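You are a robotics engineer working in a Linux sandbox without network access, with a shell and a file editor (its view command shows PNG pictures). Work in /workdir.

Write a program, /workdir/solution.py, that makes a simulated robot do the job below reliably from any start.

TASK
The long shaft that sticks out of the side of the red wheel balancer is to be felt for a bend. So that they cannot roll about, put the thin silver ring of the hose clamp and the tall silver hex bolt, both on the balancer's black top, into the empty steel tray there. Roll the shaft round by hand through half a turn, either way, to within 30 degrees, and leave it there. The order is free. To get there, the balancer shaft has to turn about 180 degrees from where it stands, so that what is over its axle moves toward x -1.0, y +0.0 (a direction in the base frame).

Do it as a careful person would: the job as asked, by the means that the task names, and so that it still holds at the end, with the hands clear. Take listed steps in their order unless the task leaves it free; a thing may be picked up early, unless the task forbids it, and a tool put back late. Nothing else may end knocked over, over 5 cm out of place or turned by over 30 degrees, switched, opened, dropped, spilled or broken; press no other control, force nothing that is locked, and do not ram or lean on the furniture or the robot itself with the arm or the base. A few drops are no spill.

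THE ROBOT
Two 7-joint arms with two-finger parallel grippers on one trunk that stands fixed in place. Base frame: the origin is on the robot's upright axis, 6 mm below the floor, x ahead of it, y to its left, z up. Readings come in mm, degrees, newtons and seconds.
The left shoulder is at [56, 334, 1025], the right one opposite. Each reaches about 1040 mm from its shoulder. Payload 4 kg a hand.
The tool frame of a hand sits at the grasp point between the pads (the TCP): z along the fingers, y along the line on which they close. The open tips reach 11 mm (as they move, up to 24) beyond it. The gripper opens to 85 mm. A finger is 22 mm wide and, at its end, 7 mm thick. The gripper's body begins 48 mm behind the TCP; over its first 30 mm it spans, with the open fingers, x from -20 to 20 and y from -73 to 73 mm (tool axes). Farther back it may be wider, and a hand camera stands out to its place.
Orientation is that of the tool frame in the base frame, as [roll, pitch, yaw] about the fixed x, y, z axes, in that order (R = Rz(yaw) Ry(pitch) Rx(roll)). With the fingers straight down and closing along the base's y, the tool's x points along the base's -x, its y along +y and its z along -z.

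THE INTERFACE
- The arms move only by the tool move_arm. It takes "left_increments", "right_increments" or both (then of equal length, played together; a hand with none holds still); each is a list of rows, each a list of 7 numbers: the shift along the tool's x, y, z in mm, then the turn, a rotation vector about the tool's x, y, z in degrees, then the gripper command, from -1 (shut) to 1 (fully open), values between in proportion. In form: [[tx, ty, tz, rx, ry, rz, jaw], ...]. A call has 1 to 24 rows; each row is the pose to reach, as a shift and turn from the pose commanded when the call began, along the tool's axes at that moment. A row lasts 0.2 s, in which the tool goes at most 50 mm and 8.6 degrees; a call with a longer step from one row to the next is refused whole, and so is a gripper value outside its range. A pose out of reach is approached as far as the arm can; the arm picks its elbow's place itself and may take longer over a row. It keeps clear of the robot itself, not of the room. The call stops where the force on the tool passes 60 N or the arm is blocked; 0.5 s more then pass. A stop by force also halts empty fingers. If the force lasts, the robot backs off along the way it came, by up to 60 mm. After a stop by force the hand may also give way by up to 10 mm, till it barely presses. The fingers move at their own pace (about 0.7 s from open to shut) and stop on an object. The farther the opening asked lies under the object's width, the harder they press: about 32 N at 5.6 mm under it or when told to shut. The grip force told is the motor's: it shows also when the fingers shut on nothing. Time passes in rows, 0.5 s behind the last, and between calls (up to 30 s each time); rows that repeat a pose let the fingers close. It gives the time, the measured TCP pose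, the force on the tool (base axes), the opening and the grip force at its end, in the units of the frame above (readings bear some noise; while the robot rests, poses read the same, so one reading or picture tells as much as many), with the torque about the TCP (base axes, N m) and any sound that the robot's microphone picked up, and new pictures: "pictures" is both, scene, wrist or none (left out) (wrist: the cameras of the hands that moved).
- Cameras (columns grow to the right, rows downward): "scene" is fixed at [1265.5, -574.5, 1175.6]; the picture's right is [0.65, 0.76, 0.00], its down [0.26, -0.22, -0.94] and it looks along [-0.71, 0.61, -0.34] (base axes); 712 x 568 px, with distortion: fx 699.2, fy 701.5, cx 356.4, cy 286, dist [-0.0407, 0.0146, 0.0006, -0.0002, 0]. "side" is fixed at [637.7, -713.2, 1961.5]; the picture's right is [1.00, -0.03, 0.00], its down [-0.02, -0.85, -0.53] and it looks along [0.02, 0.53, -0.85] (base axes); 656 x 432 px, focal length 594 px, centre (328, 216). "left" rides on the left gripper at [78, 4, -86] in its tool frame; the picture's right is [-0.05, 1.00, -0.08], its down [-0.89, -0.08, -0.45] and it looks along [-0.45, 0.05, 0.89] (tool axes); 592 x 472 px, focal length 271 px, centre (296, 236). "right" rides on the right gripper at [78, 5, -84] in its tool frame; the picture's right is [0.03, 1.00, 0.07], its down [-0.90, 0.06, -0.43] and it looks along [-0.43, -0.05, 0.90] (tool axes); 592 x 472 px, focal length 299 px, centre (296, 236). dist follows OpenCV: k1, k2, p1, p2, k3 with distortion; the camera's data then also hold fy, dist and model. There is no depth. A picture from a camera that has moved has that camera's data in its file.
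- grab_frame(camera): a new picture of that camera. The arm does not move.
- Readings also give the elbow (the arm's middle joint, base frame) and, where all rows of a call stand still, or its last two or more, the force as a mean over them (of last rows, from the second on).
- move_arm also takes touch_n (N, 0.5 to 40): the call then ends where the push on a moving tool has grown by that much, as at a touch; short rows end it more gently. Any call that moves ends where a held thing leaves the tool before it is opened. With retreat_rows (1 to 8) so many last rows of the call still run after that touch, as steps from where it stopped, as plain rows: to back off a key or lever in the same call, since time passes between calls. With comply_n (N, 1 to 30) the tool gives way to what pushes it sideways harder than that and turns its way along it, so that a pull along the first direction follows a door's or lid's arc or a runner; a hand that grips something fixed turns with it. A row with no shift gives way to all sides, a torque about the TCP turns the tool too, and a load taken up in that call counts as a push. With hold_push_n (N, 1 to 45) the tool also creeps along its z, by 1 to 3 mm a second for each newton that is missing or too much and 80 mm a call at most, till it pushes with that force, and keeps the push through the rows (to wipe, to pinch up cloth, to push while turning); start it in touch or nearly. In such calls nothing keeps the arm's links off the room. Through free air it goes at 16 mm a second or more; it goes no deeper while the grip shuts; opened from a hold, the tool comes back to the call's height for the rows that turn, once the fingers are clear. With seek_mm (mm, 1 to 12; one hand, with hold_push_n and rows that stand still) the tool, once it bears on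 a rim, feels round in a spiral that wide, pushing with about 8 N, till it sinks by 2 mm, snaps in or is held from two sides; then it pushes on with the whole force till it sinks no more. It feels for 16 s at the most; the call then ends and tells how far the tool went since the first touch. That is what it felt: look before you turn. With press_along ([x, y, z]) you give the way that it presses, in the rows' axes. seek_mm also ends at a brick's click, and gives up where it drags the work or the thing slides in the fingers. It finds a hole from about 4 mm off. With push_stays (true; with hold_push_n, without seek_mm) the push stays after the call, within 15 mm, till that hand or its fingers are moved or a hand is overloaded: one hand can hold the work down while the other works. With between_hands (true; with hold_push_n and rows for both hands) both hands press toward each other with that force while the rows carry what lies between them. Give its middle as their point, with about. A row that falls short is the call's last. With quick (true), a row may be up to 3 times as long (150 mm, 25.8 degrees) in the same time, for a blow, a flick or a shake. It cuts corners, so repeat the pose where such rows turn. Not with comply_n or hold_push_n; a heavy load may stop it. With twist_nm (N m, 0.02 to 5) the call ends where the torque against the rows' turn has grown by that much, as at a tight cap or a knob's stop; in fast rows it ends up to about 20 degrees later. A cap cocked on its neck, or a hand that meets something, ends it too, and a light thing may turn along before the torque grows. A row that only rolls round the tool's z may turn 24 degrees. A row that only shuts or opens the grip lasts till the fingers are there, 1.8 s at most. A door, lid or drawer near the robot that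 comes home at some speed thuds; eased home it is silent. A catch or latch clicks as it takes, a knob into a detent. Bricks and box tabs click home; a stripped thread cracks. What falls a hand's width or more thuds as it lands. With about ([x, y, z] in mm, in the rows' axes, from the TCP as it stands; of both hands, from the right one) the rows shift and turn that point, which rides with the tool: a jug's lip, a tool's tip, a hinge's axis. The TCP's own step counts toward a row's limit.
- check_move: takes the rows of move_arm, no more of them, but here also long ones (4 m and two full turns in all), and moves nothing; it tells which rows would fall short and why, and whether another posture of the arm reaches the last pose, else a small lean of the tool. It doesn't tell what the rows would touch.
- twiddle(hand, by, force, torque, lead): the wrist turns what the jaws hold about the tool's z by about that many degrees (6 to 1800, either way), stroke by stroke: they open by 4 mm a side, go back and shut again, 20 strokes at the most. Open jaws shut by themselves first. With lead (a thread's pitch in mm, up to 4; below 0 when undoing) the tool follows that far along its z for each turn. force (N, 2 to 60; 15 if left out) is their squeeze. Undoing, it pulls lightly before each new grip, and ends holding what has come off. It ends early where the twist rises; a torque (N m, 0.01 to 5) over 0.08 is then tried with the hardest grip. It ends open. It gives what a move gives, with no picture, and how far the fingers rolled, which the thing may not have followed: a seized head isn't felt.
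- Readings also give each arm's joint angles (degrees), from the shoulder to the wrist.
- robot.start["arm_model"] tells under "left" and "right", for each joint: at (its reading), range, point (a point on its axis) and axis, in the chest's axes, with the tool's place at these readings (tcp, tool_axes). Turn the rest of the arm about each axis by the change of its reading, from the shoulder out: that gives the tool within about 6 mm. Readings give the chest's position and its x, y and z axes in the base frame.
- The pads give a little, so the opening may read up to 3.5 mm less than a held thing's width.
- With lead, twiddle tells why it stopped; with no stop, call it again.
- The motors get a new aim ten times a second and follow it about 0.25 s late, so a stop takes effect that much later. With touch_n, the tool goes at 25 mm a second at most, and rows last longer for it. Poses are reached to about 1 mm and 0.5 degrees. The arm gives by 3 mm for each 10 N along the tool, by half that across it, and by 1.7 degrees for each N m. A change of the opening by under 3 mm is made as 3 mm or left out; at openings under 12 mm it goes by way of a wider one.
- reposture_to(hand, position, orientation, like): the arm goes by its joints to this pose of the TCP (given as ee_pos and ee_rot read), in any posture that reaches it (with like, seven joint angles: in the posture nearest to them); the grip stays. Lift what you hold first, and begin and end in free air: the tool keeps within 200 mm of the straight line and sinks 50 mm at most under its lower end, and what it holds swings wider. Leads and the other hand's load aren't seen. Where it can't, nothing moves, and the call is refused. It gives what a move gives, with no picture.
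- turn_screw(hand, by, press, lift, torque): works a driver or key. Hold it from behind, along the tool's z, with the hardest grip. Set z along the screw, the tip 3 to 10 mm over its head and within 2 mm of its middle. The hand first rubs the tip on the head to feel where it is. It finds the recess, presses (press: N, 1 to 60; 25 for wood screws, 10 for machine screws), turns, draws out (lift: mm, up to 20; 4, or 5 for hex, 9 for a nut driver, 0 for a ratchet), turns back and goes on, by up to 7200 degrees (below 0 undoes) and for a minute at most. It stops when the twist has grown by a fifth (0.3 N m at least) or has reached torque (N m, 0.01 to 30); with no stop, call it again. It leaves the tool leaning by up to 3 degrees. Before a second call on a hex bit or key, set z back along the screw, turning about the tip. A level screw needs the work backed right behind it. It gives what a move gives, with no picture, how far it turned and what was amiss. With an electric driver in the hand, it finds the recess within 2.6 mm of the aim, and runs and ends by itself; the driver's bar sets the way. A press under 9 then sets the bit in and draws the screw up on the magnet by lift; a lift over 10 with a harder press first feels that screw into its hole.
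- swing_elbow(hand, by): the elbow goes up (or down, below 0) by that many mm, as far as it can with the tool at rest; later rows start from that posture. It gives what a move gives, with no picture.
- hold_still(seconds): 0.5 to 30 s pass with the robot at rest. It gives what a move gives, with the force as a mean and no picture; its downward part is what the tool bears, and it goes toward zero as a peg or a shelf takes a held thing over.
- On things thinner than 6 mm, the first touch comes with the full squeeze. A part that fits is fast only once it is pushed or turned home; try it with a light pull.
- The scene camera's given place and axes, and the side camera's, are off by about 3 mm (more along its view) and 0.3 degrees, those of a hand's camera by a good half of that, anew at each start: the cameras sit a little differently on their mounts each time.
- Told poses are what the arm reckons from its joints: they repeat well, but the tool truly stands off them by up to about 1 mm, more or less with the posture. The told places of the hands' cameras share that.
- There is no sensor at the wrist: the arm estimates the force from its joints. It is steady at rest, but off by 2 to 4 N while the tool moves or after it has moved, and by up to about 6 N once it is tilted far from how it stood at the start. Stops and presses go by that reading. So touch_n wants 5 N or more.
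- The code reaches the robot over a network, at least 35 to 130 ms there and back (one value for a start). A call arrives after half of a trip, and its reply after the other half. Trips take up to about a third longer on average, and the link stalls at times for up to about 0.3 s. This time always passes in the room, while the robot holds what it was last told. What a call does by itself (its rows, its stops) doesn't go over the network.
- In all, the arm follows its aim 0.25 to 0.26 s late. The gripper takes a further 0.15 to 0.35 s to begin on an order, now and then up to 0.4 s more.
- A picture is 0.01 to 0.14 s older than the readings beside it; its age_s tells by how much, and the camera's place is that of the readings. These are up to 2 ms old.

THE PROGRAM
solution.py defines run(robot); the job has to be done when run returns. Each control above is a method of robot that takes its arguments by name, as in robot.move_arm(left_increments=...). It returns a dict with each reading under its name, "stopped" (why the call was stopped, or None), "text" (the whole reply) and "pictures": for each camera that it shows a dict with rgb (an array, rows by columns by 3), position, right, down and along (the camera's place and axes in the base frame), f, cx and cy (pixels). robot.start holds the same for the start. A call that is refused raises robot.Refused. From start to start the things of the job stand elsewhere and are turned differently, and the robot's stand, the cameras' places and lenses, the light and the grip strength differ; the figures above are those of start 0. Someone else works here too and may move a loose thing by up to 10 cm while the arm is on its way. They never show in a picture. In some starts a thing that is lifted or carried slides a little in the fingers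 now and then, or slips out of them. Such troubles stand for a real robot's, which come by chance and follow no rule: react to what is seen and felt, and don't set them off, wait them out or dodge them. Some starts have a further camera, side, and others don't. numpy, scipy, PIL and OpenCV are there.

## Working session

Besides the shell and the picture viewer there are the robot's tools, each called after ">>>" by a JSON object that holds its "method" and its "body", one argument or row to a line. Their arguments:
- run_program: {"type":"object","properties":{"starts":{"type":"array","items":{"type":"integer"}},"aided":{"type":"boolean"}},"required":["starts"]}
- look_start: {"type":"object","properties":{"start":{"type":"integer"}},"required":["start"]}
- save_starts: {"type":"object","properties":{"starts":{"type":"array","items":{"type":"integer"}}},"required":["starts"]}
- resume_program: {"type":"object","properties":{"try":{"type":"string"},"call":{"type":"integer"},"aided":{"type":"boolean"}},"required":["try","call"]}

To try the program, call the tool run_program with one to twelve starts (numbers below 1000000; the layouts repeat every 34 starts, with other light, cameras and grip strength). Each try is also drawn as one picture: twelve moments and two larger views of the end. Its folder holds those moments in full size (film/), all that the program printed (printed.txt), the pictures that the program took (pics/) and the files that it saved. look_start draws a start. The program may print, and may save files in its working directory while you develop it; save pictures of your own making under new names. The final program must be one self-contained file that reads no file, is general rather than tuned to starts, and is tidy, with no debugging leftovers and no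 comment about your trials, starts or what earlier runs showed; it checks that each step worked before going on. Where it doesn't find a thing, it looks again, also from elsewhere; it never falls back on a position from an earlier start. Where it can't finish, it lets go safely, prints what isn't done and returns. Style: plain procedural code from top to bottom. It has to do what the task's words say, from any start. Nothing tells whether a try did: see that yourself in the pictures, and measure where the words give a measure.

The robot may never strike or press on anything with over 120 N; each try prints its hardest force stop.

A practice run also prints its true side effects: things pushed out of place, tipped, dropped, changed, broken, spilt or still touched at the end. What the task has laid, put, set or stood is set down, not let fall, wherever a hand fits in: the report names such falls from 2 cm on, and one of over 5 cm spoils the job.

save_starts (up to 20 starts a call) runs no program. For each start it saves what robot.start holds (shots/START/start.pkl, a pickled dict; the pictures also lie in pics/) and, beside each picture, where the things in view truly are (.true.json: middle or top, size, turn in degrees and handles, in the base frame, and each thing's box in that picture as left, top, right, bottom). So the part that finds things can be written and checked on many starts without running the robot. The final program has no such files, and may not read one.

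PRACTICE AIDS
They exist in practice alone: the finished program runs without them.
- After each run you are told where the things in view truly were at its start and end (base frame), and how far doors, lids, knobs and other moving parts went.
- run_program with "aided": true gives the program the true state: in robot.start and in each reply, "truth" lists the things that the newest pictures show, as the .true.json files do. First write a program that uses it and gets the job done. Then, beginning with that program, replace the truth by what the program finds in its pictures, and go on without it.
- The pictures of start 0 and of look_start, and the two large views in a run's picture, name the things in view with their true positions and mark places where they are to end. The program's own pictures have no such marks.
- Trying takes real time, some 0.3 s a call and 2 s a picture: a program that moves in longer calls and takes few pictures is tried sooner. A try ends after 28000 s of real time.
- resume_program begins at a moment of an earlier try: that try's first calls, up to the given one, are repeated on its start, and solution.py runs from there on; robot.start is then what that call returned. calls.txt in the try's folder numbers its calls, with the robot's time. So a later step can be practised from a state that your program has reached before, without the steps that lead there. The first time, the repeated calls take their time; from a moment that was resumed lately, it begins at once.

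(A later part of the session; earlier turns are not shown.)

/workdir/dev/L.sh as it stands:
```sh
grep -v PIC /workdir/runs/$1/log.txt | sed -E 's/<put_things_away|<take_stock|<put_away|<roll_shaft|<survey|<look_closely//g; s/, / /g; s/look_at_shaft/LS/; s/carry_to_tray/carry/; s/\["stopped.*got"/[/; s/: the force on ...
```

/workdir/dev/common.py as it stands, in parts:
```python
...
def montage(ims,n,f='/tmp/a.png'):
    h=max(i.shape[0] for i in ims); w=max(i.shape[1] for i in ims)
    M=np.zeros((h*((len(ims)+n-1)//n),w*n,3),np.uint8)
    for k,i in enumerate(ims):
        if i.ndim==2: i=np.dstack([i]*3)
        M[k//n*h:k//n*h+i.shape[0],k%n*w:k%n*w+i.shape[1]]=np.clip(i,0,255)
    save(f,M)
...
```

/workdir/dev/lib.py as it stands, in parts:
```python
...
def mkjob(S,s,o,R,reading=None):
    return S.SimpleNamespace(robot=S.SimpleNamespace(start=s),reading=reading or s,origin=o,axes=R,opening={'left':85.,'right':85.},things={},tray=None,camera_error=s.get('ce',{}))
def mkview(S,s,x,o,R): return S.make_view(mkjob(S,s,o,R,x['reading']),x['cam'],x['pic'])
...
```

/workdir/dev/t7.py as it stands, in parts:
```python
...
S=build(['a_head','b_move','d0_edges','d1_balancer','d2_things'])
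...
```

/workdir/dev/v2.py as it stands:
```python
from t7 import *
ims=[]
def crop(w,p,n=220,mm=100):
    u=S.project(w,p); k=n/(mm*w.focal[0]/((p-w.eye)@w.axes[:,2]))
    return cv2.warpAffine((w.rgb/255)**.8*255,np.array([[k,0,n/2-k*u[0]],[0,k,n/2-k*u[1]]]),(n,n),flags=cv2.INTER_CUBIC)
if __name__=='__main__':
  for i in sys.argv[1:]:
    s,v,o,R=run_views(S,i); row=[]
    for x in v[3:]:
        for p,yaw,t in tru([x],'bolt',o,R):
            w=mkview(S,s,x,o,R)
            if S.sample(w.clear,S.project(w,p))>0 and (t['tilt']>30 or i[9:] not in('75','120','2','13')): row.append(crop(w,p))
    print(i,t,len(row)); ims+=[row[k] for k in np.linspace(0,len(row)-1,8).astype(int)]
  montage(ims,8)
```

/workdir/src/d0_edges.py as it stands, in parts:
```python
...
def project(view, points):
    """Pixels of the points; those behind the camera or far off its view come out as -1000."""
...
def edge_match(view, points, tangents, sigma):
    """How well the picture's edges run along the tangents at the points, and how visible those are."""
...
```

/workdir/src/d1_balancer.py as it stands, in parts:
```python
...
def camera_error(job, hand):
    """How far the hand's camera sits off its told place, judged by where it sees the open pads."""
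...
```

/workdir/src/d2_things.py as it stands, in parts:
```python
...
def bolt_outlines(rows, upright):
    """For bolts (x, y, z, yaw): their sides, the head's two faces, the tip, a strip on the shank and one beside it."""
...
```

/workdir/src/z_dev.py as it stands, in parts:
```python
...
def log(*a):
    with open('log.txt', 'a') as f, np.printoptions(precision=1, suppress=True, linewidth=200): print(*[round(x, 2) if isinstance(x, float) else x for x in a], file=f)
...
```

>>> {"method": "run_program", "body": {
  "starts": [182,183,184,185,186,187,188,189,190,191,192,193]
}}

```text
start 182: the program ran to its end; ended at 297 s after 137 calls; force stops 0; side effects: none; picture: runs/016_start182/film.png
truly, at the start (base frame, mm): hose clamp middle [784.0, 85.0, 769.0], turned -30.0 degrees; parts tray middle [647.0, 72.0, 781.0], turned 98.0 degrees; M12 x 50 hex bolt middle [961.0, 70.0, 792.0], turned -137.0 degrees; balancer shaft middle [620.0, -362.0, 676.0], turned to -0.0 degrees (shut 0.0, open 360.0); wheel weight middle [592.0, 249.0, 769.0], turned -4.0 degrees; wheel weight middle [587.0, 298.0, 769.0], turned -12.0 degrees; wheel weight middle [616.0, 341.0, 770.0], turned 0.0 degrees; wheel weight middle [602.0, 384.0, 770.0], turned 0.0 degrees; pin punch middle [715.0, -93.0, 768.0], turned -3.0 degrees
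truly, at the end (base frame, mm): hose clamp middle [678.0, 19.0, 773.0], turned -53.0 degrees; parts tray middle [647.0, 72.0, 781.0], turned 98.0 degrees; M12 x 50 hex bolt middle [663.0, 129.0, 796.0], turned -100.0 degrees; balancer shaft middle [620.0, -362.0, 676.0], turned to 184.6 degrees (shut 0.0, open 360.0); wheel weight middle [587.0, 298.0, 769.0], turned -12.0 degrees; wheel weight middle [602.0, 384.0, 770.0], turned 0.0 degrees; wheel weight middle [592.0, 249.0, 769.0], turned -4.0 degrees; wheel weight middle [616.0, 341.0, 770.0], turned 0.0 degrees
truly, parts that move: balancer shaft turns from 0 (shut) to 360 (open) degrees: -0 at the start, -0 to 184.6 on the way, 184.6 at the end; balancer calibrate button slides from 0 (shut) to 4 (open) mm: -0 at the start, -0 to -0 on the way, -0 at the end; balancer spin button slides from 0 (shut) to 4 (open) mm: -0 at the start, -0 to -0 on the way, -0 at the end; balancer mode switch turns from 0 (shut) to 90 (open) degrees: -0 at the start, -0 to -0 on the way, -0 at the end; balancer power switch turns from 0 (shut) to 90 (open) degrees: -0 at the start, -0 to -0 on the way, -0 at the end

start 183: the program ran to its end; ended at 308 s after 148 calls; force stops 0; side effects: none; picture: runs/016_start183/film.png
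truly, at the start (base frame, mm): hose clamp middle [215.0, 753.0, 774.0], turned -90.0 degrees; parts tray middle [316.0, 580.0, 785.0], turned 138.0 degrees; M12 x 50 hex bolt middle [412.0, 736.0, 796.0], turned -119.0 degrees; balancer shaft middle [644.0, 295.0, 680.0], turned to -0.0 degrees (shut 0.0, open 360.0); wheel weight middle [143.0, 629.0, 774.0], turned 44.0 degrees; wheel weight middle [115.0, 674.0, 774.0], turned 37.0 degrees; wheel weight middle [84.0, 719.0, 774.0], turned 54.0 degrees; wheel weight middle [61.0, 761.0, 774.0], turned 50.0 degrees; balancer calibrate button middle [436.0, 993.0, 1024.0], slid to -0.0 (shut 0.0, open 4.0); balancer spin button middle [494.0, 938.0, 1024.0], slid to -0.0 (shut 0.0, open 4.0)
truly, at the end (base frame, mm): hose clamp middle [307.0, 610.0, 778.0], turned -121.0 degrees; parts tray middle [316.0, 580.0, 785.0], turned 138.0 degrees; M12 x 50 hex bolt middle [370.0, 559.0, 800.0], turned -147.0 degrees; balancer shaft middle [644.0, 295.0, 680.0], turned to 180.3 degrees (shut 0.0, open 360.0); pin punch middle [549.0, 611.0, 773.0], turned 20.0 degrees
truly, parts that move: balancer shaft turns from 0 (shut) to 360 (open) degrees: -0 at the start, -0 to 180.3 on the way, 180.3 at the end; balancer calibrate button slides from 0 (shut) to 4 (open) mm: -0 at the start, -0 to -0 on the way, -0 at the end; balancer spin button slides from 0 (shut) to 4 (open) mm: -0 at the start, -0 to -0 on the way, -0 at the end; balancer mode switch turns from 0 (shut) to 90 (open) degrees: 0 at the start, 0 to 0 on the way, 0 at the end; balancer power switch turns from 0 (shut) to 90 (open) degrees: 0 at the start, 0 to 0 on the way, 0 at the end

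start 184: the program ran to its end; ended at 389 s after 179 calls; force stops 0; side effects: none; picture: runs/016_start184/film.png
truly, at the start (base frame, mm): hose clamp middle [730.0, 378.0, 775.0], turned -61.0 degrees; parts tray middle [716.0, 102.0, 786.0], turned 105.0 degrees; M12 x 50 hex bolt middle [864.0, 114.0, 798.0], turned -86.0 degrees; balancer shaft middle [664.0, -300.0, 682.0], turned to -0.0 degrees (shut 0.0, open 360.0); wheel weight middle [650.0, 265.0, 776.0], turned -1.0 degrees; wheel weight middle [647.0, 325.0, 776.0], turned -17.0 degrees
truly, at the end (base frame, mm): hose clamp middle [704.0, 152.0, 779.0], turned -65.0 degrees; parts tray middle [716.0, 102.0, 786.0], turned 105.0 degrees; M12 x 50 hex bolt middle [731.0, 49.0, 781.0], turned -161.0 degrees; balancer shaft middle [664.0, -300.0, 682.0], turned to 182.7 degrees (shut 0.0, open 360.0); wheel weight middle [647.0, 325.0, 776.0], turned -17.0 degrees; wheel weight middle [657.0, 365.0, 776.0], turned 0.0 degrees; wheel weight middle [664.0, 423.0, 776.0], turned -3.0 degrees
truly, parts that move: balancer shaft turns from 0 (shut) to 360 (open) degrees: -0 at the start, -0 to 182.7 on the way, 182.7 at the end; balancer calibrate button slides from 0 (shut) to 4 (open) mm: -0 at the start, -0 to -0 on the way, -0 at the end; balancer mode switch turns from 0 (shut) to 90 (open) degrees: 0 at the start, 0 to 0 on the way, 0 at the end; balancer spin button slides from 0 (shut) to 4 (open) mm: -0 at the start, -0 to -0 on the way, -0 at the end; balancer power switch turns from 0 (shut) to 90 (open) degrees: -0 at the start, -0 to -0 on the way, -0 at the end
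Looking again, since the left arm stopped in row 7 (left hand): the held thing left the tool; the commanded pose is now the measured one.

start 185: the program ran to its end; ended at 287 s after 136 calls; force stops 0; side effects: none; picture: runs/016_start185/film.png
truly, at the start (base frame, mm): hose clamp middle [635.0, 381.0, 766.0], turned 126.0 degrees; parts tray middle [619.0, 206.0, 778.0], turned 98.0 degrees; M12 x 50 hex bolt middle [900.0, 121.0, 789.0], turned 113.0 degrees; balancer shaft middle [672.0, -184.0, 673.0], turned to -0.0 degrees (shut 0.0, open 360.0); wheel weight middle [535.0, 426.0, 767.0], turned -8.0 degrees; wheel weight middle [527.0, 378.0, 767.0], turned 5.0 degrees; wheel weight middle [519.0, 469.0, 767.0], turned 6.0 degrees; wheel weight middle [543.0, 523.0, 766.0], turned 0.0 degrees; pin punch middle [779.0, 147.0, 765.0], turned 16.0 degrees
truly, at the end (base frame, mm): hose clamp middle [641.0, 158.0, 770.0], turned 140.0 degrees; parts tray middle [619.0, 206.0, 778.0], turned 98.0 degrees; M12 x 50 hex bolt middle [631.0, 263.0, 793.0], turned 154.0 degrees; balancer shaft middle [672.0, -184.0, 673.0], turned to 186.0 degrees (shut 0.0, open 360.0); wheel weight middle [527.0, 378.0, 767.0], turned 5.0 degrees; wheel weight middle [535.0, 426.0, 767.0], turned -8.0 degrees; wheel weight middle [519.0, 469.0, 767.0], turned 6.0 degrees; wheel weight middle [543.0, 523.0, 766.0], turned 0.0 degrees; blue fender cloth middle [328.0, -732.0, 1214.0], its own corners [[356.0, -921.0, 1076.0], [336.0, -620.0, 1029.0], [305.0, -580.0, 959.0], [322.0, -891.0, 962.0]], 8% lying open
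truly, parts that move: balancer shaft turns from 0 (shut) to 360 (open) degrees: -0 at the start, -0 to 186 on the way, 186 at the end; balancer calibrate button slides from 0 (shut) to 4 (open) mm: -0 at the start, -0 to -0 on the way, -0 at the end; balancer spin button slides from 0 (shut) to 4 (open) mm: -0 at the start, -0 to -0 on the way, -0 at the end

start 186: the program ran to its end; ended at 317 s after 146 calls; force stops 0; side effects: none; picture: runs/016_start186/film.png
truly, at the start (base frame, mm): hose clamp middle [710.0, 285.0, 768.0], turned -83.0 degrees; parts tray middle [686.0, 134.0, 778.0], turned -171.0 degrees; M12 x 50 hex bolt middle [964.0, 100.0, 791.0], turned -163.0 degrees; balancer shaft middle [743.0, -321.0, 675.0], turned to -0.0 degrees (shut 0.0, open 360.0); wheel weight middle [623.0, 240.0, 768.0], turned 9.0 degrees; wheel weight middle [638.0, 290.0, 768.0], turned -4.0 degrees; wheel weight middle [631.0, 334.0, 768.0], turned 10.0 degrees; wheel weight middle [639.0, 385.0, 768.0], turned 2.0 degrees
truly, at the end (base frame, mm): hose clamp middle [635.0, 122.0, 771.0], turned -99.0 degrees; parts tray middle [686.0, 134.0, 778.0], turned -171.0 degrees; M12 x 50 hex bolt middle [741.0, 144.0, 794.0], turned -124.0 degrees; balancer shaft middle [743.0, -321.0, 675.0], turned to 181.4 degrees (shut 0.0, open 360.0); wheel weight middle [631.0, 334.0, 768.0], turned 10.0 degrees; wheel weight middle [638.0, 290.0, 768.0], turned -4.0 degrees; wheel weight middle [639.0, 385.0, 768.0], turned 2.0 degrees; wheel weight middle [623.0, 240.0, 768.0], turned 9.0 degrees
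truly, parts that move: balancer shaft turns from 0 (shut) to 360 (open) degrees: -0 at the start, -0 to 181.4 on the way, 181.4 at the end; balancer calibrate button slides from 0 (shut) to 4 (open) mm: -0 at the start, -0 to -0 on the way, -0 at the end; balancer mode switch turns from 0 (shut) to 90 (open) degrees: -0 at the start, -0 to -0 on the way, -0 at the end; balancer spin button slides from 0 (shut) to 4 (open) mm: -0 at the start, -0 to -0 on the way, -0 at the end; balancer power switch turns from 0 (shut) to 90 (open) degrees: -0 at the start, -0 to -0 on the way, -0 at the end

start 187: the program ran to its end; ended at 385 s after 185 calls; force stops 0; side effects: none; picture: runs/016_start187/film.png
truly, at the start (base frame, mm): hose clamp middle [832.0, 208.0, 773.0], turned -159.0 degrees; parts tray middle [667.0, 153.0, 784.0], turned 106.0 degrees; M12 x 50 hex bolt middle [937.0, 109.0, 795.0], turned 21.0 degrees; balancer shaft middle [654.0, -278.0, 679.0], turned to -0.0 degrees (shut 0.0, open 360.0); wheel weight middle [586.0, 316.0, 773.0], turned 5.0 degrees; wheel weight middle [616.0, 366.0, 773.0], turned -9.0 degrees; wheel weight middle [611.0, 418.0, 772.0], turned 2.0 degrees
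truly, at the end (base frame, mm): hose clamp middle [694.0, 156.0, 777.0], turned -161.0 degrees; parts tray middle [691.0, 180.0, 784.0], turned 107.0 degrees; M12 x 50 hex bolt middle [695.0, 236.0, 799.0], turned 67.0 degrees; balancer shaft middle [654.0, -278.0, 679.0], turned to 184.6 degrees (shut 0.0, open 360.0); wheel weight middle [586.0, 316.0, 773.0], turned 5.0 degrees; wheel weight middle [616.0, 366.0, 773.0], turned -9.0 degrees; wheel weight middle [611.0, 418.0, 772.0], turned 2.0 degrees; wheel weight middle [603.0, 462.0, 773.0], turned 2.0 degrees
truly, parts that move: balancer shaft turns from 0 (shut) to 360 (open) degrees: -0 at the start, -0 to 184.6 on the way, 184.6 at the end; balancer calibrate button slides from 0 (shut) to 4 (open) mm: -0 at the start, -0 to -0 on the way, -0 at the end; balancer spin button slides from 0 (shut) to 4 (open) mm: -0 at the start, -0 to -0 on the way, -0 at the end; balancer mode switch turns from 0 (shut) to 90 (open) degrees: -0 at the start, -0 to -0 on the way, -0 at the end; balancer power switch turns from 0 (shut) to 90 (open) degrees: 0 at the start, 0 to 0 on the way, 0 at the end
Looking again, since the tray is no longer where it was.

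start 188: the program ran to its end; ended at 322 s after 146 calls; force stops 0; side effects: none; picture: runs/016_start188/film.png
truly, at the start (base frame, mm): hose clamp middle [695.0, 347.0, 761.0], turned 137.0 degrees; parts tray middle [661.0, 71.0, 773.0], turned 100.0 degrees; M12 x 50 hex bolt middle [936.0, 109.0, 784.0], turned 69.0 degrees; balancer shaft middle [648.0, -387.0, 668.0], turned to -0.0 degrees (shut 0.0, open 360.0); wheel weight middle [612.0, 238.0, 762.0], turned 2.0 degrees; wheel weight middle [631.0, 292.0, 762.0], turned -17.0 degrees; wheel weight middle [621.0, 336.0, 762.0], turned 2.0 degrees; wheel weight middle [625.0, 385.0, 761.0], turned 0.0 degrees
truly, at the end (base frame, mm): hose clamp middle [666.0, 23.0, 765.0], turned 144.0 degrees; parts tray middle [661.0, 71.0, 773.0], turned 100.0 degrees; M12 x 50 hex bolt middle [654.0, 122.0, 788.0], turned -36.0 degrees; balancer shaft middle [648.0, -387.0, 668.0], turned to 169.6 degrees (shut 0.0, open 360.0); wheel weight middle [621.0, 336.0, 762.0], turned 2.0 degrees; wheel weight middle [625.0, 385.0, 761.0], turned 0.0 degrees; wheel weight middle [631.0, 292.0, 762.0], turned -17.0 degrees; wheel weight middle [612.0, 238.0, 762.0], turned 2.0 degrees
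truly, parts that move: balancer shaft turns from 0 (shut) to 360 (open) degrees: -0 at the start, -0 to 169.6 on the way, 169.6 at the end; balancer calibrate button slides from 0 (shut) to 4 (open) mm: -0 at the start, -0 to -0 on the way, -0 at the end; balancer mode switch turns from 0 (shut) to 90 (open) degrees: 0 at the start, 0 to 0 on the way, 0 at the end; balancer spin button slides from 0 (shut) to 4 (open) mm: -0 at the start, -0 to -0 on the way, -0 at the end; balancer power switch turns from 0 (shut) to 90 (open) degrees: 0 at the start, 0 to 0 on the way, 0 at the end

start 189: the program ran to its end; ended at 310 s after 144 calls; force stops 0; side effects: none; picture: runs/016_start189/film.png
truly, at the start (base frame, mm): hose clamp middle [681.0, 350.0, 778.0], turned 113.0 degrees; parts tray middle [655.0, 62.0, 789.0], turned 73.0 degrees; M12 x 50 hex bolt middle [851.0, 113.0, 800.0], turned -88.0 degrees; balancer shaft middle [639.0, -386.0, 684.0], turned to -0.0 degrees (shut 0.0, open 360.0); wheel weight middle [587.0, 284.0, 778.0], turned -9.0 degrees; wheel weight middle [594.0, 233.0, 778.0], turned -3.0 degrees; wheel weight middle [598.0, 330.0, 778.0], turned -2.0 degrees; wheel weight middle [598.0, 378.0, 778.0], turned -5.0 degrees
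truly, at the end (base frame, mm): hose clamp middle [641.0, 93.0, 782.0], turned 145.0 degrees; parts tray middle [655.0, 62.0, 789.0], turned 73.0 degrees; M12 x 50 hex bolt middle [659.0, 7.0, 804.0], turned 171.0 degrees; balancer shaft middle [639.0, -386.0, 684.0], turned to 179.6 degrees (shut 0.0, open 360.0); wheel weight middle [587.0, 284.0, 778.0], turned -9.0 degrees; wheel weight middle [598.0, 330.0, 778.0], turned -2.0 degrees; wheel weight middle [598.0, 378.0, 778.0], turned -5.0 degrees; wheel weight middle [594.0, 233.0, 778.0], turned -3.0 degrees
truly, parts that move: balancer shaft turns from 0 (shut) to 360 (open) degrees: -0 at the start, -0 to 179.6 on the way, 179.6 at the end; balancer calibrate button slides from 0 (shut) to 4 (open) mm: -0 at the start, -0 to -0 on the way, -0 at the end; balancer mode switch turns from 0 (shut) to 90 (open) degrees: -0 at the start, -0 to -0 on the way, -0 at the end; balancer spin button slides from 0 (shut) to 4 (open) mm: -0 at the start, -0 to -0 on the way, -0 at the end

start 190: the program ran to its end; ended at 356 s after 172 calls; force stops 0; side effects: none; picture: runs/016_start190/film.png
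truly, at the start (base frame, mm): hose clamp middle [770.0, 233.0, 760.0], turned -8.0 degrees; parts tray middle [622.0, 124.0, 770.0], turned 93.0 degrees; M12 x 50 hex bolt middle [872.0, 84.0, 782.0], turned -151.0 degrees; balancer shaft middle [676.0, -292.0, 667.0], turned to -0.0 degrees (shut 0.0, open 360.0); wheel weight middle [628.0, 432.0, 760.0], turned -1.0 degrees; pin punch middle [848.0, 13.0, 758.0], turned 2.0 degrees
truly, at the end (base frame, mm): hose clamp middle [643.0, 184.0, 764.0], turned 31.0 degrees; parts tray middle [622.0, 124.0, 770.0], turned 93.0 degrees; M12 x 50 hex bolt middle [644.0, 67.0, 786.0], turned -105.0 degrees; balancer shaft middle [676.0, -292.0, 667.0], turned to 184.2 degrees (shut 0.0, open 360.0); wheel weight middle [611.0, 328.0, 760.0], turned -9.0 degrees; wheel weight middle [628.0, 370.0, 760.0], turned 6.0 degrees; wheel weight middle [628.0, 432.0, 760.0], turned -1.0 degrees
truly, parts that move: balancer shaft turns from 0 (shut) to 360 (open) degrees: -0 at the start, -0 to 184.2 on the way, 184.2 at the end; balancer calibrate button slides from 0 (shut) to 4 (open) mm: -0 at the start, -0 to -0 on the way, -0 at the end; balancer spin button slides from 0 (shut) to 4 (open) mm: -0 at the start, -0 to -0 on the way, -0 at the end; balancer mode switch turns from 0 (shut) to 90 (open) degrees: 0 at the start, 0 to 0 on the way, 0 at the end; balancer power switch turns from 0 (shut) to 90 (open) degrees: -0 at the start, -0 to -0 on the way, -0 at the end
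Looking again, since the fingers did not come down on the hose clamp.

start 191: the program ran to its end; ended at 297 s after 143 calls; force stops 0; side effects: none; picture: runs/016_start191/film.png
truly, at the start (base frame, mm): hose clamp middle [642.0, 498.0, 766.0], turned -173.0 degrees; parts tray middle [647.0, 206.0, 776.0], turned 76.0 degrees; M12 x 50 hex bolt middle [864.0, 219.0, 788.0], turned -12.0 degrees; balancer shaft middle [701.0, -213.0, 673.0], turned to -0.0 degrees (shut 0.0, open 360.0); wheel weight middle [556.0, 386.0, 766.0], turned 7.0 degrees; wheel weight middle [558.0, 438.0, 766.0], turned -5.0 degrees; wheel weight middle [563.0, 485.0, 766.0], turned 9.0 degrees; wheel weight middle [547.0, 535.0, 766.0], turned 1.0 degrees
truly, at the end (base frame, mm): hose clamp middle [634.0, 235.0, 770.0], turned 171.0 degrees; parts tray middle [647.0, 206.0, 776.0], turned 76.0 degrees; M12 x 50 hex bolt middle [651.0, 152.0, 792.0], turned -57.0 degrees; balancer shaft middle [701.0, -213.0, 672.0], turned to 187.4 degrees (shut 0.0, open 360.0); wheel weight middle [556.0, 386.0, 766.0], turned 7.0 degrees; wheel weight middle [558.0, 438.0, 766.0], turned -5.0 degrees; wheel weight middle [563.0, 485.0, 766.0], turned 9.0 degrees; wheel weight middle [547.0, 535.0, 766.0], turned 1.0 degrees
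truly, parts that move: balancer shaft turns from 0 (shut) to 360 (open) degrees: -0 at the start, -0 to 187.4 on the way, 187.4 at the end; balancer calibrate button slides from 0 (shut) to 4 (open) mm: -0 at the start, -0 to -0 on the way, -0 at the end; balancer spin button slides from 0 (shut) to 4 (open) mm: -0 at the start, -0 to -0 on the way, -0 at the end; balancer mode switch turns from 0 (shut) to 90 (open) degrees: -0 at the start, -0 to -0 on the way, -0 at the end; balancer power switch turns from 0 (shut) to 90 (open) degrees: 0 at the start, 0 to 0 on the way, 0 at the end

start 192: the program ran to its end; ended at 301 s after 143 calls; force stops 0; side effects: none; picture: runs/016_start192/film.png
truly, at the start (base frame, mm): hose clamp middle [641.0, 521.0, 765.0], turned -154.0 degrees; parts tray middle [625.0, 220.0, 777.0], turned 111.0 degrees; M12 x 50 hex bolt middle [869.0, 84.0, 788.0], turned -18.0 degrees; balancer shaft middle [651.0, -204.0, 672.0], turned to -0.0 degrees (shut 0.0, open 360.0); wheel weight middle [526.0, 392.0, 765.0], turned 1.0 degrees; wheel weight middle [539.0, 439.0, 765.0], turned -6.0 degrees; wheel weight middle [535.0, 483.0, 765.0], turned 6.0 degrees; wheel weight middle [540.0, 540.0, 766.0], turned 4.0 degrees; pin punch middle [764.0, 98.0, 764.0], turned 11.0 degrees
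truly, at the end (base frame, mm): hose clamp middle [611.0, 246.0, 769.0], turned 174.0 degrees; parts tray middle [625.0, 220.0, 777.0], turned 111.0 degrees; M12 x 50 hex bolt middle [645.0, 174.0, 792.0], turned -56.0 degrees; balancer shaft middle [651.0, -204.0, 672.0], turned to 184.7 degrees (shut 0.0, open 360.0); wheel weight middle [526.0, 392.0, 765.0], turned 1.0 degrees; wheel weight middle [539.0, 439.0, 765.0], turned -6.0 degrees; wheel weight middle [535.0, 483.0, 765.0], turned 6.0 degrees; wheel weight middle [540.0, 540.0, 766.0], turned 4.0 degrees
truly, parts that move: balancer shaft turns from 0 (shut) to 360 (open) degrees: -0 at the start, -0 to 184.7 on the way, 184.7 at the end; balancer calibrate button slides from 0 (shut) to 4 (open) mm: -0 at the start, -0 to -0 on the way, -0 at the end; balancer spin button slides from 0 (shut) to 4 (open) mm: -0 at the start, -0 to -0 on the way, -0 at the end; balancer mode switch turns from 0 (shut) to 90 (open) degrees: 0 at the start, 0 to 0 on the way, 0 at the end; balancer power switch turns from 0 (shut) to 90 (open) degrees: -0 at the start, -0 to -0 on the way, -0 at the end

start 193: the program ran to its end; ended at 477 s after 218 calls; force stops 0; side effects: none; picture: runs/016_start193/film.png
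truly, at the start (base frame, mm): hose clamp middle [853.0, 151.0, 761.0], turned 23.0 degrees; parts tray middle [708.0, 77.0, 772.0], turned 102.0 degrees; M12 x 50 hex bolt middle [955.0, 188.0, 784.0], turned 27.0 degrees; balancer shaft middle [656.0, -300.0, 668.0], turned to -0.0 degrees (shut 0.0, open 360.0); wheel weight middle [633.0, 263.0, 762.0], turned 1.0 degrees; pin punch middle [835.0, -56.0, 760.0], turned -3.0 degrees; wheel weight middle [648.0, 323.0, 762.0], turned -12.0 degrees; wheel weight middle [676.0, 362.0, 761.0], turned 3.0 degrees
truly, at the end (base frame, mm): hose clamp middle [689.0, 174.0, 765.0], turned 58.0 degrees; parts tray middle [680.0, 117.0, 772.0], turned 102.0 degrees; M12 x 50 hex bolt middle [694.0, 67.0, 788.0], turned -3.0 degrees; balancer shaft middle [656.0, -300.0, 668.0], turned to 186.0 degrees (shut 0.0, open 360.0); wheel weight middle [633.0, 263.0, 762.0], turned 1.0 degrees; wheel weight middle [648.0, 323.0, 762.0], turned -12.0 degrees; wheel weight middle [676.0, 362.0, 761.0], turned 3.0 degrees; wheel weight middle [671.0, 423.0, 761.0], turned 2.0 degrees
truly, parts that move: balancer shaft turns from 0 (shut) to 360 (open) degrees: -0 at the start, -0 to 186 on the way, 186 at the end; balancer calibrate button slides from 0 (shut) to 4 (open) mm: -0 at the start, -0 to -0 on the way, -0 at the end; balancer spin button slides from 0 (shut) to 4 (open) mm: -0 at the start, -0 to -0 on the way, -0 at the end; balancer mode switch turns from 0 (shut) to 90 (open) degrees: -0 at the start, -0 to -0 on the way, -0 at the end
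Looking again, since the tray is no longer where it was.
Looking again, since the bolt did not come down on the tray's floor.
```

```bash
cd /workdir; cat > dev/E.sh <<'EOF'
bash /workdir/dev/L.sh $1 | sed -E 's/q \[.*elbY//; s/\(left hand\): the force on the tool.*/touch/' | grep -E "$2" | cut -c1-140
EOF
grep -h ^cpu runs/016_*/log.txt | tr '\n' ' '; echo; grep -h "# roll" runs/01[456]_*/log.txt | cut -c8- | tr '\n' ';'; echo; grep -h "# shaft" runs/01[456]_*/log.txt | cut -c8- | tr '\n' ';' | tr -s ' '; echo; echo == 188; bash dev/E.sh 016_start188 " stroke|set_opening<stroke"; echo == 190; bash dev/E.sh 016_start190 "slide|# ring" | head -18; echo == 193;  bash dev/E.sh 016_start193 "carry|put_back|# bolt|# grip|pick_up" | tail -52 | head -44
```

```text
cpu 47.11 294 cpu 48.83 298 cpu 75.16 297 cpu 42.93 292 cpu 43.38 290 cpu 58.32 296 cpu 44.18 293 cpu 45.76 291 cpu 58.13 294 cpu 42.23 290 cpu 41.63 291 cpu 74.95 307 
9.223999 186.5;8.887401 179.0;9.486748 181.0;9.651504 183.5;9.838144 180.0;9.117142 184.5;8.765714 185.5;9.234772 185.0;9.772472 184.0;9.598013 185.0;10.014328 182.5;8.96708 184.5;8.283607 180.5;9.2929535 182.5;9.779646 186.0;8.982024 181.5;9.613346 184.5;8.412103 169.5;9.478803 179.5;10.248019 184.0;9.646017 187.5;10.383174 184.5;8.879856 186.0;
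 0.52 [0.2 0. 2. 0. ]; 0.44 [0.8 1. 0.5 0. ]; 0.49 [-0.8 0. 1.8 0. ]; 0.43 [1.8 0.5 1. 0. ]; 0.43 [-0.5 1. 0.2 0. ]; 0.48 [1.8 1.5 1.5 0. ]; 0.52 [1.5 1. 1. 0. ]; 0.46 [1. 0. 1.2 0. ]; 0.4 [-0.5 0. 0.5 0. ]; 0.44 [ 0.8 -0.5 1.5 0. ]; 0.45 [2. 0.5 1. 0. ]; 0.44 [0.5 0. 2.8 0. ]; 0.44 [0. 1.5 0.8 0. ]; 0.41 [1.8 1.5 1.2 0. ]; 0.45 [0.2 1.5 0.2 0. ]; 0.5 [0.5 0. 2.5 0. ]; 0.45 [1. 0.5 0. 0. ]; 0.46 [1.2 0.5 1. 0. ]; 0.43 [0. 0. 1.2 0. ]; 0.45 [-1. 1.5 -0.8 0. ]; 0.46 [-0.2 1.5 0.2 0. ]; 0.43 [-0.8 -1. 0.8 0. ]; 0.51 [-3. 2. -0.2 0. ];
== 188
92 196.0 r stroke [635.8 -537.3 665.0] F [-1.3 0.9 -2.0] w 60.0 0.1  81  
93 197.8 r set_opening<stroke [636.9 -537.3 665.3] F [0.5 -0.5 0.3] w 31.5 20.5  81  
94 201.5 r stroke [638.9 -537.3 666.4] F [0.6 0.8 -3.6] w 31.5 21.0  264  
95 203.3 r set_opening<stroke [638.9 -537.6 666.9] F [-0.3 0.1 0.0] w 60.4 0.0  264  
100 216.8 r stroke [637.5 -537.4 665.2] F [-1.8 1.6 0.3] w 60.0 0.1  88  
101 218.5 r set_opening<stroke [636.9 -537.4 665.8] F [-2.8 1.6 1.1] w 31.5 20.7  88  
102 222.3 r stroke [638.7 -537.7 666.3] F [-5.2 0.9 -2.8] w 31.2 21.3  258  
103 224.9 r set_opening<stroke [638.7 -537.7 666.4] F [-0.7 1.5 -0.2] w 60.0 0.1  258  
108 238.1 r stroke [636.0 -537.3 665.4] F [-1.5 0.5 0.2] w 60.0 0.1  97  
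109 239.8 r set_opening<stroke [636.9 -537.2 665.5] F [0.3 0.8 -0.2] w 31.2 20.9  97  
110 243.6 r stroke [639.5 -537.3 665.7] F [1.2 0.5 0.4] w 30.8 20.6  254  
111 245.1 r set_opening<stroke [639.2 -538.1 667.6] F [0.3 3.0 0.2] w 60.8 0.1  256  
116 258.5 r stroke [636.2 -537.3 664.8] F [-1.3 0.7 -1.0] w 60.8 0.0  105  
117 260.3 r set_opening<stroke [637.0 -537.8 664.8] F [1.2 -1.0 -0.3] w 30.8 21.0  105  
118 264.0 r stroke [638.8 -537.8 666.0] F [-5.4 -0.8 -1.7] w 30.8 20.8  249  
119 265.9 r set_opening<stroke [639.4 -537.7 667.4] F [0.0 0.6 0.7] w 60.8 0.2  249  
== 190
# ring 0.72 101.5 512.5 1.5 20.0
# ring 0.81 100.5 514.0 2.0 21.25
32 71.3 l set_opening<slide_clear [687.0 178.5 870.6] F [0.0 -0.6 1.8] w 0.0 19.5  610  
33 75.0 l move<travel<slide_clear [763.7 232.7 862.6] F [0.4 -0.1 0.3] w 0.0 18.7  469  
34 78.0 l lower_to_touch<slide_clear [763.9 233.5 804.1] F [0.7 -0.7 1.5] w 0.0 19.5  464  
35 81.4 l lower_to_touch<slide_clear [764.2 233.4 784.6] F [0.7 -1.5 2.0] w 0.0 19.1  461  
# ring 0.79 96.0 433.0 1.0 20.0
# ring 0.89 96.0 433.5 1.0 20.25
# ring 0.7 -26.0 463.5 2.0 21.5
# ring 0.6 -26.0 463.0 2.5 21.25
== 193
32 69.3 l set_opening<pick_up [775.4 98.2 869.5] F [1.3 2.0 0.8] w 58.4 0.1  548  
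33 71.4 l move<travel<pick_up [842.6 148.6 841.0] F [2.7 -0.3 -0.2] w 58.4 0.1  509  
35 74.1 l lower_to_touch<pick_up [842.1 148.0 797.0] F [0.0 -0.3 0.4] w 58.4 0.0  504  
36 78.3 l lower_to_touch<pick_up [842.1 147.9 778.2] F [2.0 1.2 1.7] w 58.4 0.1  501 stopped in row 18 touch
37 79.5 l move<pick_up [842.7 148.7 782.4] F [2.8 0.3 -0.9] w 58.4 0.0  502  
38 80.6 l move<pick_up [841.7 147.9 781.3] F [2.3 -0.9 -0.2] w 58.4 0.1  500  
39 82.4 l set_opening<pick_up [841.7 147.8 781.5] F [2.3 -0.6 -0.1] w 42.8 36.9  500  
40 84.8 l move<carry [842.1 148.8 834.0] F [3.2 0.6 0.3] w 42.8 36.3  509  
41 88.0 l move<travel<carry [731.2 32.9 834.0] F [2.1 0.0 0.9] w 42.8 35.9  520  
43 89.2 l move<rise<put_back [731.2 33.0 850.4] F [1.7 1.4 1.3] w 42.8 36.5  523  
44 92.3 l move<travel<put_back [843.2 147.9 847.7] F [2.9 -0.8 -2.0] w 42.8 36.3  510  
45 98.0 l lower_to_touch<put_back [842.8 148.4 800.0] F [1.7 1.1 -0.4] w 42.8 36.8  505  
46 101.4 l lower_to_touch<put_back [843.5 147.8 781.6] F [2.7 -1.4 1.8] w 42.8 36.2  500 stopped in row 14 touch
# bolt 0.78 [263.5 496.5   0.    0. ] True
# bolt 0.72 [263.5 497.    0.    0. ] True
# grip bolt [256.9 494.   37.4] 24.43 65 40 11.86 -6.28
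73 153.7 l set_opening<pick_up [857.8 133.3 864.2] F [3.1 0.2 -0.6] w 39.6 0.0  465  
74 157.0 l move<travel<pick_up [896.8 167.5 819.1] F [3.3 0.2 -0.9] w 39.6 0.0  293  
76 162.7 l pick_up [947.2 184.1 794.5] F [2.3 -1.1 -1.0] w 39.6 0.2  336  
77 164.6 l set_opening<pick_up [948.2 184.5 794.7] F [1.7 -0.1 0.0] w 10.8 36.9  337  
78 167.2 l move<carry [947.3 186.0 869.1] F [3.8 1.2 -0.8] w 10.4 36.6  341  
79 172.4 l move<travel<carry [691.1 73.5 869.5] F [1.3 -0.2 -1.4] w 10.4 37.0  541  
81 175.7 l lower_to_touch<carry [690.9 73.2 831.7] F [-1.3 1.2 -0.3] w 10.4 36.9  544 stopped in row 13 touch
82 177.4 l move<rise<put_back [690.9 73.8 884.4] F [-0.6 2.1 -1.4] w 10.4 37.1  544  
83 182.5 l move<travel<put_back [947.6 184.1 884.9] F [2.1 0.6 -2.3] w 10.4 36.6  341  
84 187.9 l lower_to_touch<put_back [948.6 183.9 837.0] F [0.2 1.7 -3.0] w 10.4 36.8  338  
85 190.4 l lower_to_touch<put_back [948.7 184.2 826.2] F [2.2 -0.1 0.1] w 10.4 36.7  338 stopped in row 9 touch
# bolt 0.74 [266. 496.   0.   0.] True
# grip hose clamp [155.1 450.6  24.6] 10.58 30 58 4.98 7.02
112 240.1 l set_opening<pick_up [775.6 99.1 868.1] F [0.3 -1.1 0.2] w 58.4 0.2  456  
113 242.4 l move<travel<pick_up [843.7 148.7 841.1] F [0.7 -0.6 -2.1] w 58.4 0.1  425  
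115 245.0 l lower_to_touch<pick_up [843.5 149.6 797.0] F [1.8 0.3 -1.1] w 58.4 0.1  418  
116 249.2 l lower_to_touch<pick_up [843.8 148.8 777.5] F [4.5 -1.6 1.5] w 58.4 0.0  417 stopped in row 18 touch
117 250.5 l move<pick_up [842.7 149.8 782.3] F [2.2 -0.6 0.8] w 58.4 0.0  417  
118 251.5 l move<pick_up [843.4 149.4 779.7] F [2.2 -2.4 1.1] w 58.4 0.1  415  
119 253.2 l set_opening<pick_up [843.3 149.1 781.2] F [0.4 0.0 3.9] w 42.8 36.4  416  
120 255.6 l move<carry [843.2 149.1 832.4] F [1.1 0.3 1.4] w 42.4 36.0  422  
121 258.7 l move<travel<carry [681.5 165.1 834.0] F [1.7 2.0 1.2] w 42.4 36.3  300  
123 260.9 l lower_to_touch<carry [681.7 165.3 809.0] F [1.8 -1.0 -0.8] w 42.4 35.7  296  
124 265.6 l lower_to_touch<carry [682.2 165.5 784.5] F [1.6 2.7 0.9] w 42.4 35.5  293 stopped in row 20 touch
# bolt 0.6 [266.5 496.5   0.    0. ] True
# grip bolt [259.9 493.5  37.4] 24.42 65 40 12.15 -6.09
140 294.1 l set_opening<pick_up [859.5 132.7 861.6] F [1.9 -0.4 -0.8] w 39.6 0.0  416  
141 296.6 l move<travel<pick_up [899.5 165.9 818.7] F [3.1 1.1 0.7] w 39.6 0.0  283  
```

```bash
cd /workdir; for r in runs/01[56]_*; do echo -n "${r:14} "; grep -h -E "^# (search|fit|tray)" $r/log.txt | awk '{printf "%s%.2f ", substr($2,1,1), $3}'; echo -n "| "; grep -h "^# ring" $r/log.txt | awk '{printf "%.2f ", $3}';  echo -n "| "; grep -h "^# bolt" $r/log.txt | awk '{printf "%.2f%s ", $3, ($NF=="True"?"":"L")}'; echo; done; sed -n '/^13[0-9] /p' runs/016_start193/log.txt | cut -c1-150
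```

```text
172 s0.45 f0.53 t0.85 t0.87 | 0.77 0.87 0.88 0.71 0.58 | 0.90 0.79 0.79 0.83 
173 s0.40 f0.51 t0.85 t0.86 t0.84 | 0.78 0.86 0.78 0.87 0.85 0.72 0.70 | 0.78 0.78 0.77 0.84 0.86 
174 s0.36 f0.49 t0.86 | 0.74 0.84 0.64 | 0.83 0.79 0.75 
175 s0.35 f0.47 t0.81 t0.80 t0.80 | 0.78 0.82 0.79 0.81 0.66 0.63 | 0.77 0.75 0.74 0.69 0.75 
176 s0.38 f0.50 t0.85 t0.87 | 0.72 0.86 0.71 0.64 | 0.84 0.89 0.78 0.88 
177 s0.40 f0.48 t0.86 | 0.78 0.88 0.89 0.72 | 0.83 0.88 0.77 
178 s0.40 f0.47 t0.87 t0.87 | 0.78 0.87 0.66 0.70 | 0.88 0.81 0.78 0.87 
179 s0.31 f0.50 t0.89 t0.89 | 0.74 0.90 0.90 0.69 0.70 | 0.92 0.92 0.82 0.80 
180 s0.35 f0.44 t0.79 t0.80 t0.80 | 0.68 0.80 0.74 0.79 0.60 0.60 | 0.80 0.79 0.75 0.70 0.74 
181 s0.39 f0.50 t0.88 t0.88 | 0.78 0.87 0.75 0.69 | 0.85 0.85 0.78 0.85 
182 s0.40 f0.54 t0.84 t0.84 | 0.80 0.87 0.65 0.59 | 0.66 0.73 0.73 0.75 
183 s0.32 f0.44 t0.82 t0.82 | 0.72 0.86 0.86 0.67 0.55 | 0.83 0.65 0.79 0.75 
184 s0.43 f0.50 t0.87 t0.87 t0.88 | 0.79 0.85 0.73 0.62 0.68 | 0.85 0.83 0.81L 0.84L 0.78L 0.74L 
185 s0.40 f0.58 t0.85 t0.83 | 0.80 0.88 0.74 0.65 | 0.81 0.80 0.77 0.87 
186 s0.42 f0.48 t0.84 t0.85 | 0.74 0.86 0.70 0.66 | 0.83 0.79 0.76 0.86 
187 s0.35 f0.49 t0.85 t0.85 t0.85 | 0.78 0.86 0.72 0.86 0.73 0.64 | 0.82 0.84 0.82 0.74 0.82 
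188 s0.35 f0.43 t0.82 t0.82 | 0.75 0.82 0.65 0.61 | 0.85 0.76 0.76 0.74 
189 s0.37 f0.56 t0.84 t0.84 | 0.84 0.88 0.73 0.66 | 0.80 0.82 0.78 0.83 
190 s0.35 f0.51 t0.87 t0.86 t0.87 | 0.72 0.81 0.79 0.89 0.70 0.60 | 0.85 0.84 0.85 0.73 0.80 
191 s0.41 f0.49 t0.86 t0.85 | 0.78 0.86 0.73 0.64 | 0.85 0.82 0.81 0.79 
192 s0.37 f0.55 t0.85 t0.86 | 0.80 0.86 0.81 0.69 | 0.79 0.83 0.81 0.89 
193 s0.42 f0.42 t0.80 t0.79 t0.78 t0.80 | 0.71 0.82 0.73 0.71 0.83 0.61 0.54 | 0.77 0.78 0.72 0.74 0.60 0.72 0.74 
130 275.8 l move<travel<look_at<look_closely<confirm<put_away<put_things_away [617.7, 188.3, 877.4] F [2.1, 2.4, 0.9] w 85.2 0.1 q [26, 36, 18, 93, -1
131 PIC left look<look_at<look_closely<confirm<put_away<put_things_away []
132 277.6 l move<travel<look_at<look_closely<confirm<put_away<put_things_away [601.3, 127.0, 878.2] F [1.0, -0.4, 0.5] w 85.2 0.0 q [30, 36, 16, 93, -
133 PIC left look<look_at<look_closely<confirm<put_away<put_things_away []
134 281.6 l move<travel<look_at<look_closely<confirm<put_away<put_things_away [741.0, 277.8, 869.1] F [1.3, 1.5, -1.4] w 85.2 0.1 q [-5, 49, -13, 115,
135 PIC left look<look_at<look_closely<confirm<put_away<put_things_away []
136 283.5 l move<travel<look_at<look_closely<confirm<put_away<put_things_away [732.0, 223.6, 869.5] F [2.9, 1.7, -1.0] w 85.2 0.1 q [-1, 49, -13, 115,
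137 PIC left look<look_at<look_closely<confirm<put_away<put_things_away []
138 286.5 l move<travel<look_at<look_closely<confirm<put_away<put_things_away [859.3, 132.7, 860.6] F [2.1, 0.4, -0.1] w 85.2 0.2 q [30, 63, 36, 52, -
139 PIC left look<look_at<look_closely<confirm<put_away<put_things_away []
```

```bash
cd /workdir/dev; cat > v4.py <<'EOF'
from v2 import *
def own(run):
    s,v=V(run); s['ce']={}
    for h in ('left','right'):
        job=mkjob(S,s,np.zeros(3),np.eye(3)); job.robot.grab_frame=lambda camera: s; s['ce'][h]=S.camera_error(job,h)
    return s,v,v[-1]['frame']
def finds(run,tag):
    n=0
    for l in open(f'../runs/{run}/log.txt'):
        if l[0].isdigit(): n=int(l.split()[0])
        if l.startswith('# '+tag): yield n,[float(x) for x in l.replace('[',' ').replace(']',' ').replace('True','1').replace('False','0').split()[2:]]
if __name__=='__main__':
  for a in sys.argv[1:]:
    run,k=a.split(':'); s,v,(o,R)=own(run); n,r=list(finds(run,'bolt'))[int(k)]; row=np.array([r[1:5]])
    for x in [x for x in v if x['n']<=n][-3:]:
        w=mkview(S,s,x,o,R); p=row[0,:3]+(29 if r[5] else 8)*S.UP; im=np.ascontiguousarray(crop(w,p,230,90)); k=230/(90*w.focal[0]/((p-w.eye)@w.axes[:,2]))
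        for out in S.bolt_outlines(row,r[5]>0)[:4]:
            for u in (S.project(w,out(w.eye)[0][0])-S.project(w,p))*k+115: cv2.circle(im,tuple(np.round(u).astype(int).tolist()),1,(0,255,0),-1)
        ims.append(im); print(np.round([S.edge_match(w,*out(w.eye),1)[0].mean() for out in S.bolt_outlines(row,r[5]>0)[:4]],2),end='')
    print()
  montage(ims,6)
EOF
python3 v4.py 016_start193:4 016_start183:1 016_start193:2 015_start175:3
```

```text
[0.38 0.1  0.36 0.42][0.51 0.05 0.11 0.02][0.58 0.52 0.23 0.43]
[0.46 0.35 0.49 0.76][-0.09  0.34  0.42  0.27][0.42 0.59 0.51 0.67]
[0.36 0.09 0.49 0.35][0.47 0.32 0.5  0.66][0.62 0.57 0.23 0.39]
[0.48 0.28 0.47 0.65][0.07 0.51 0.52 0.33][0.31 0.44 0.43 0.08]
```

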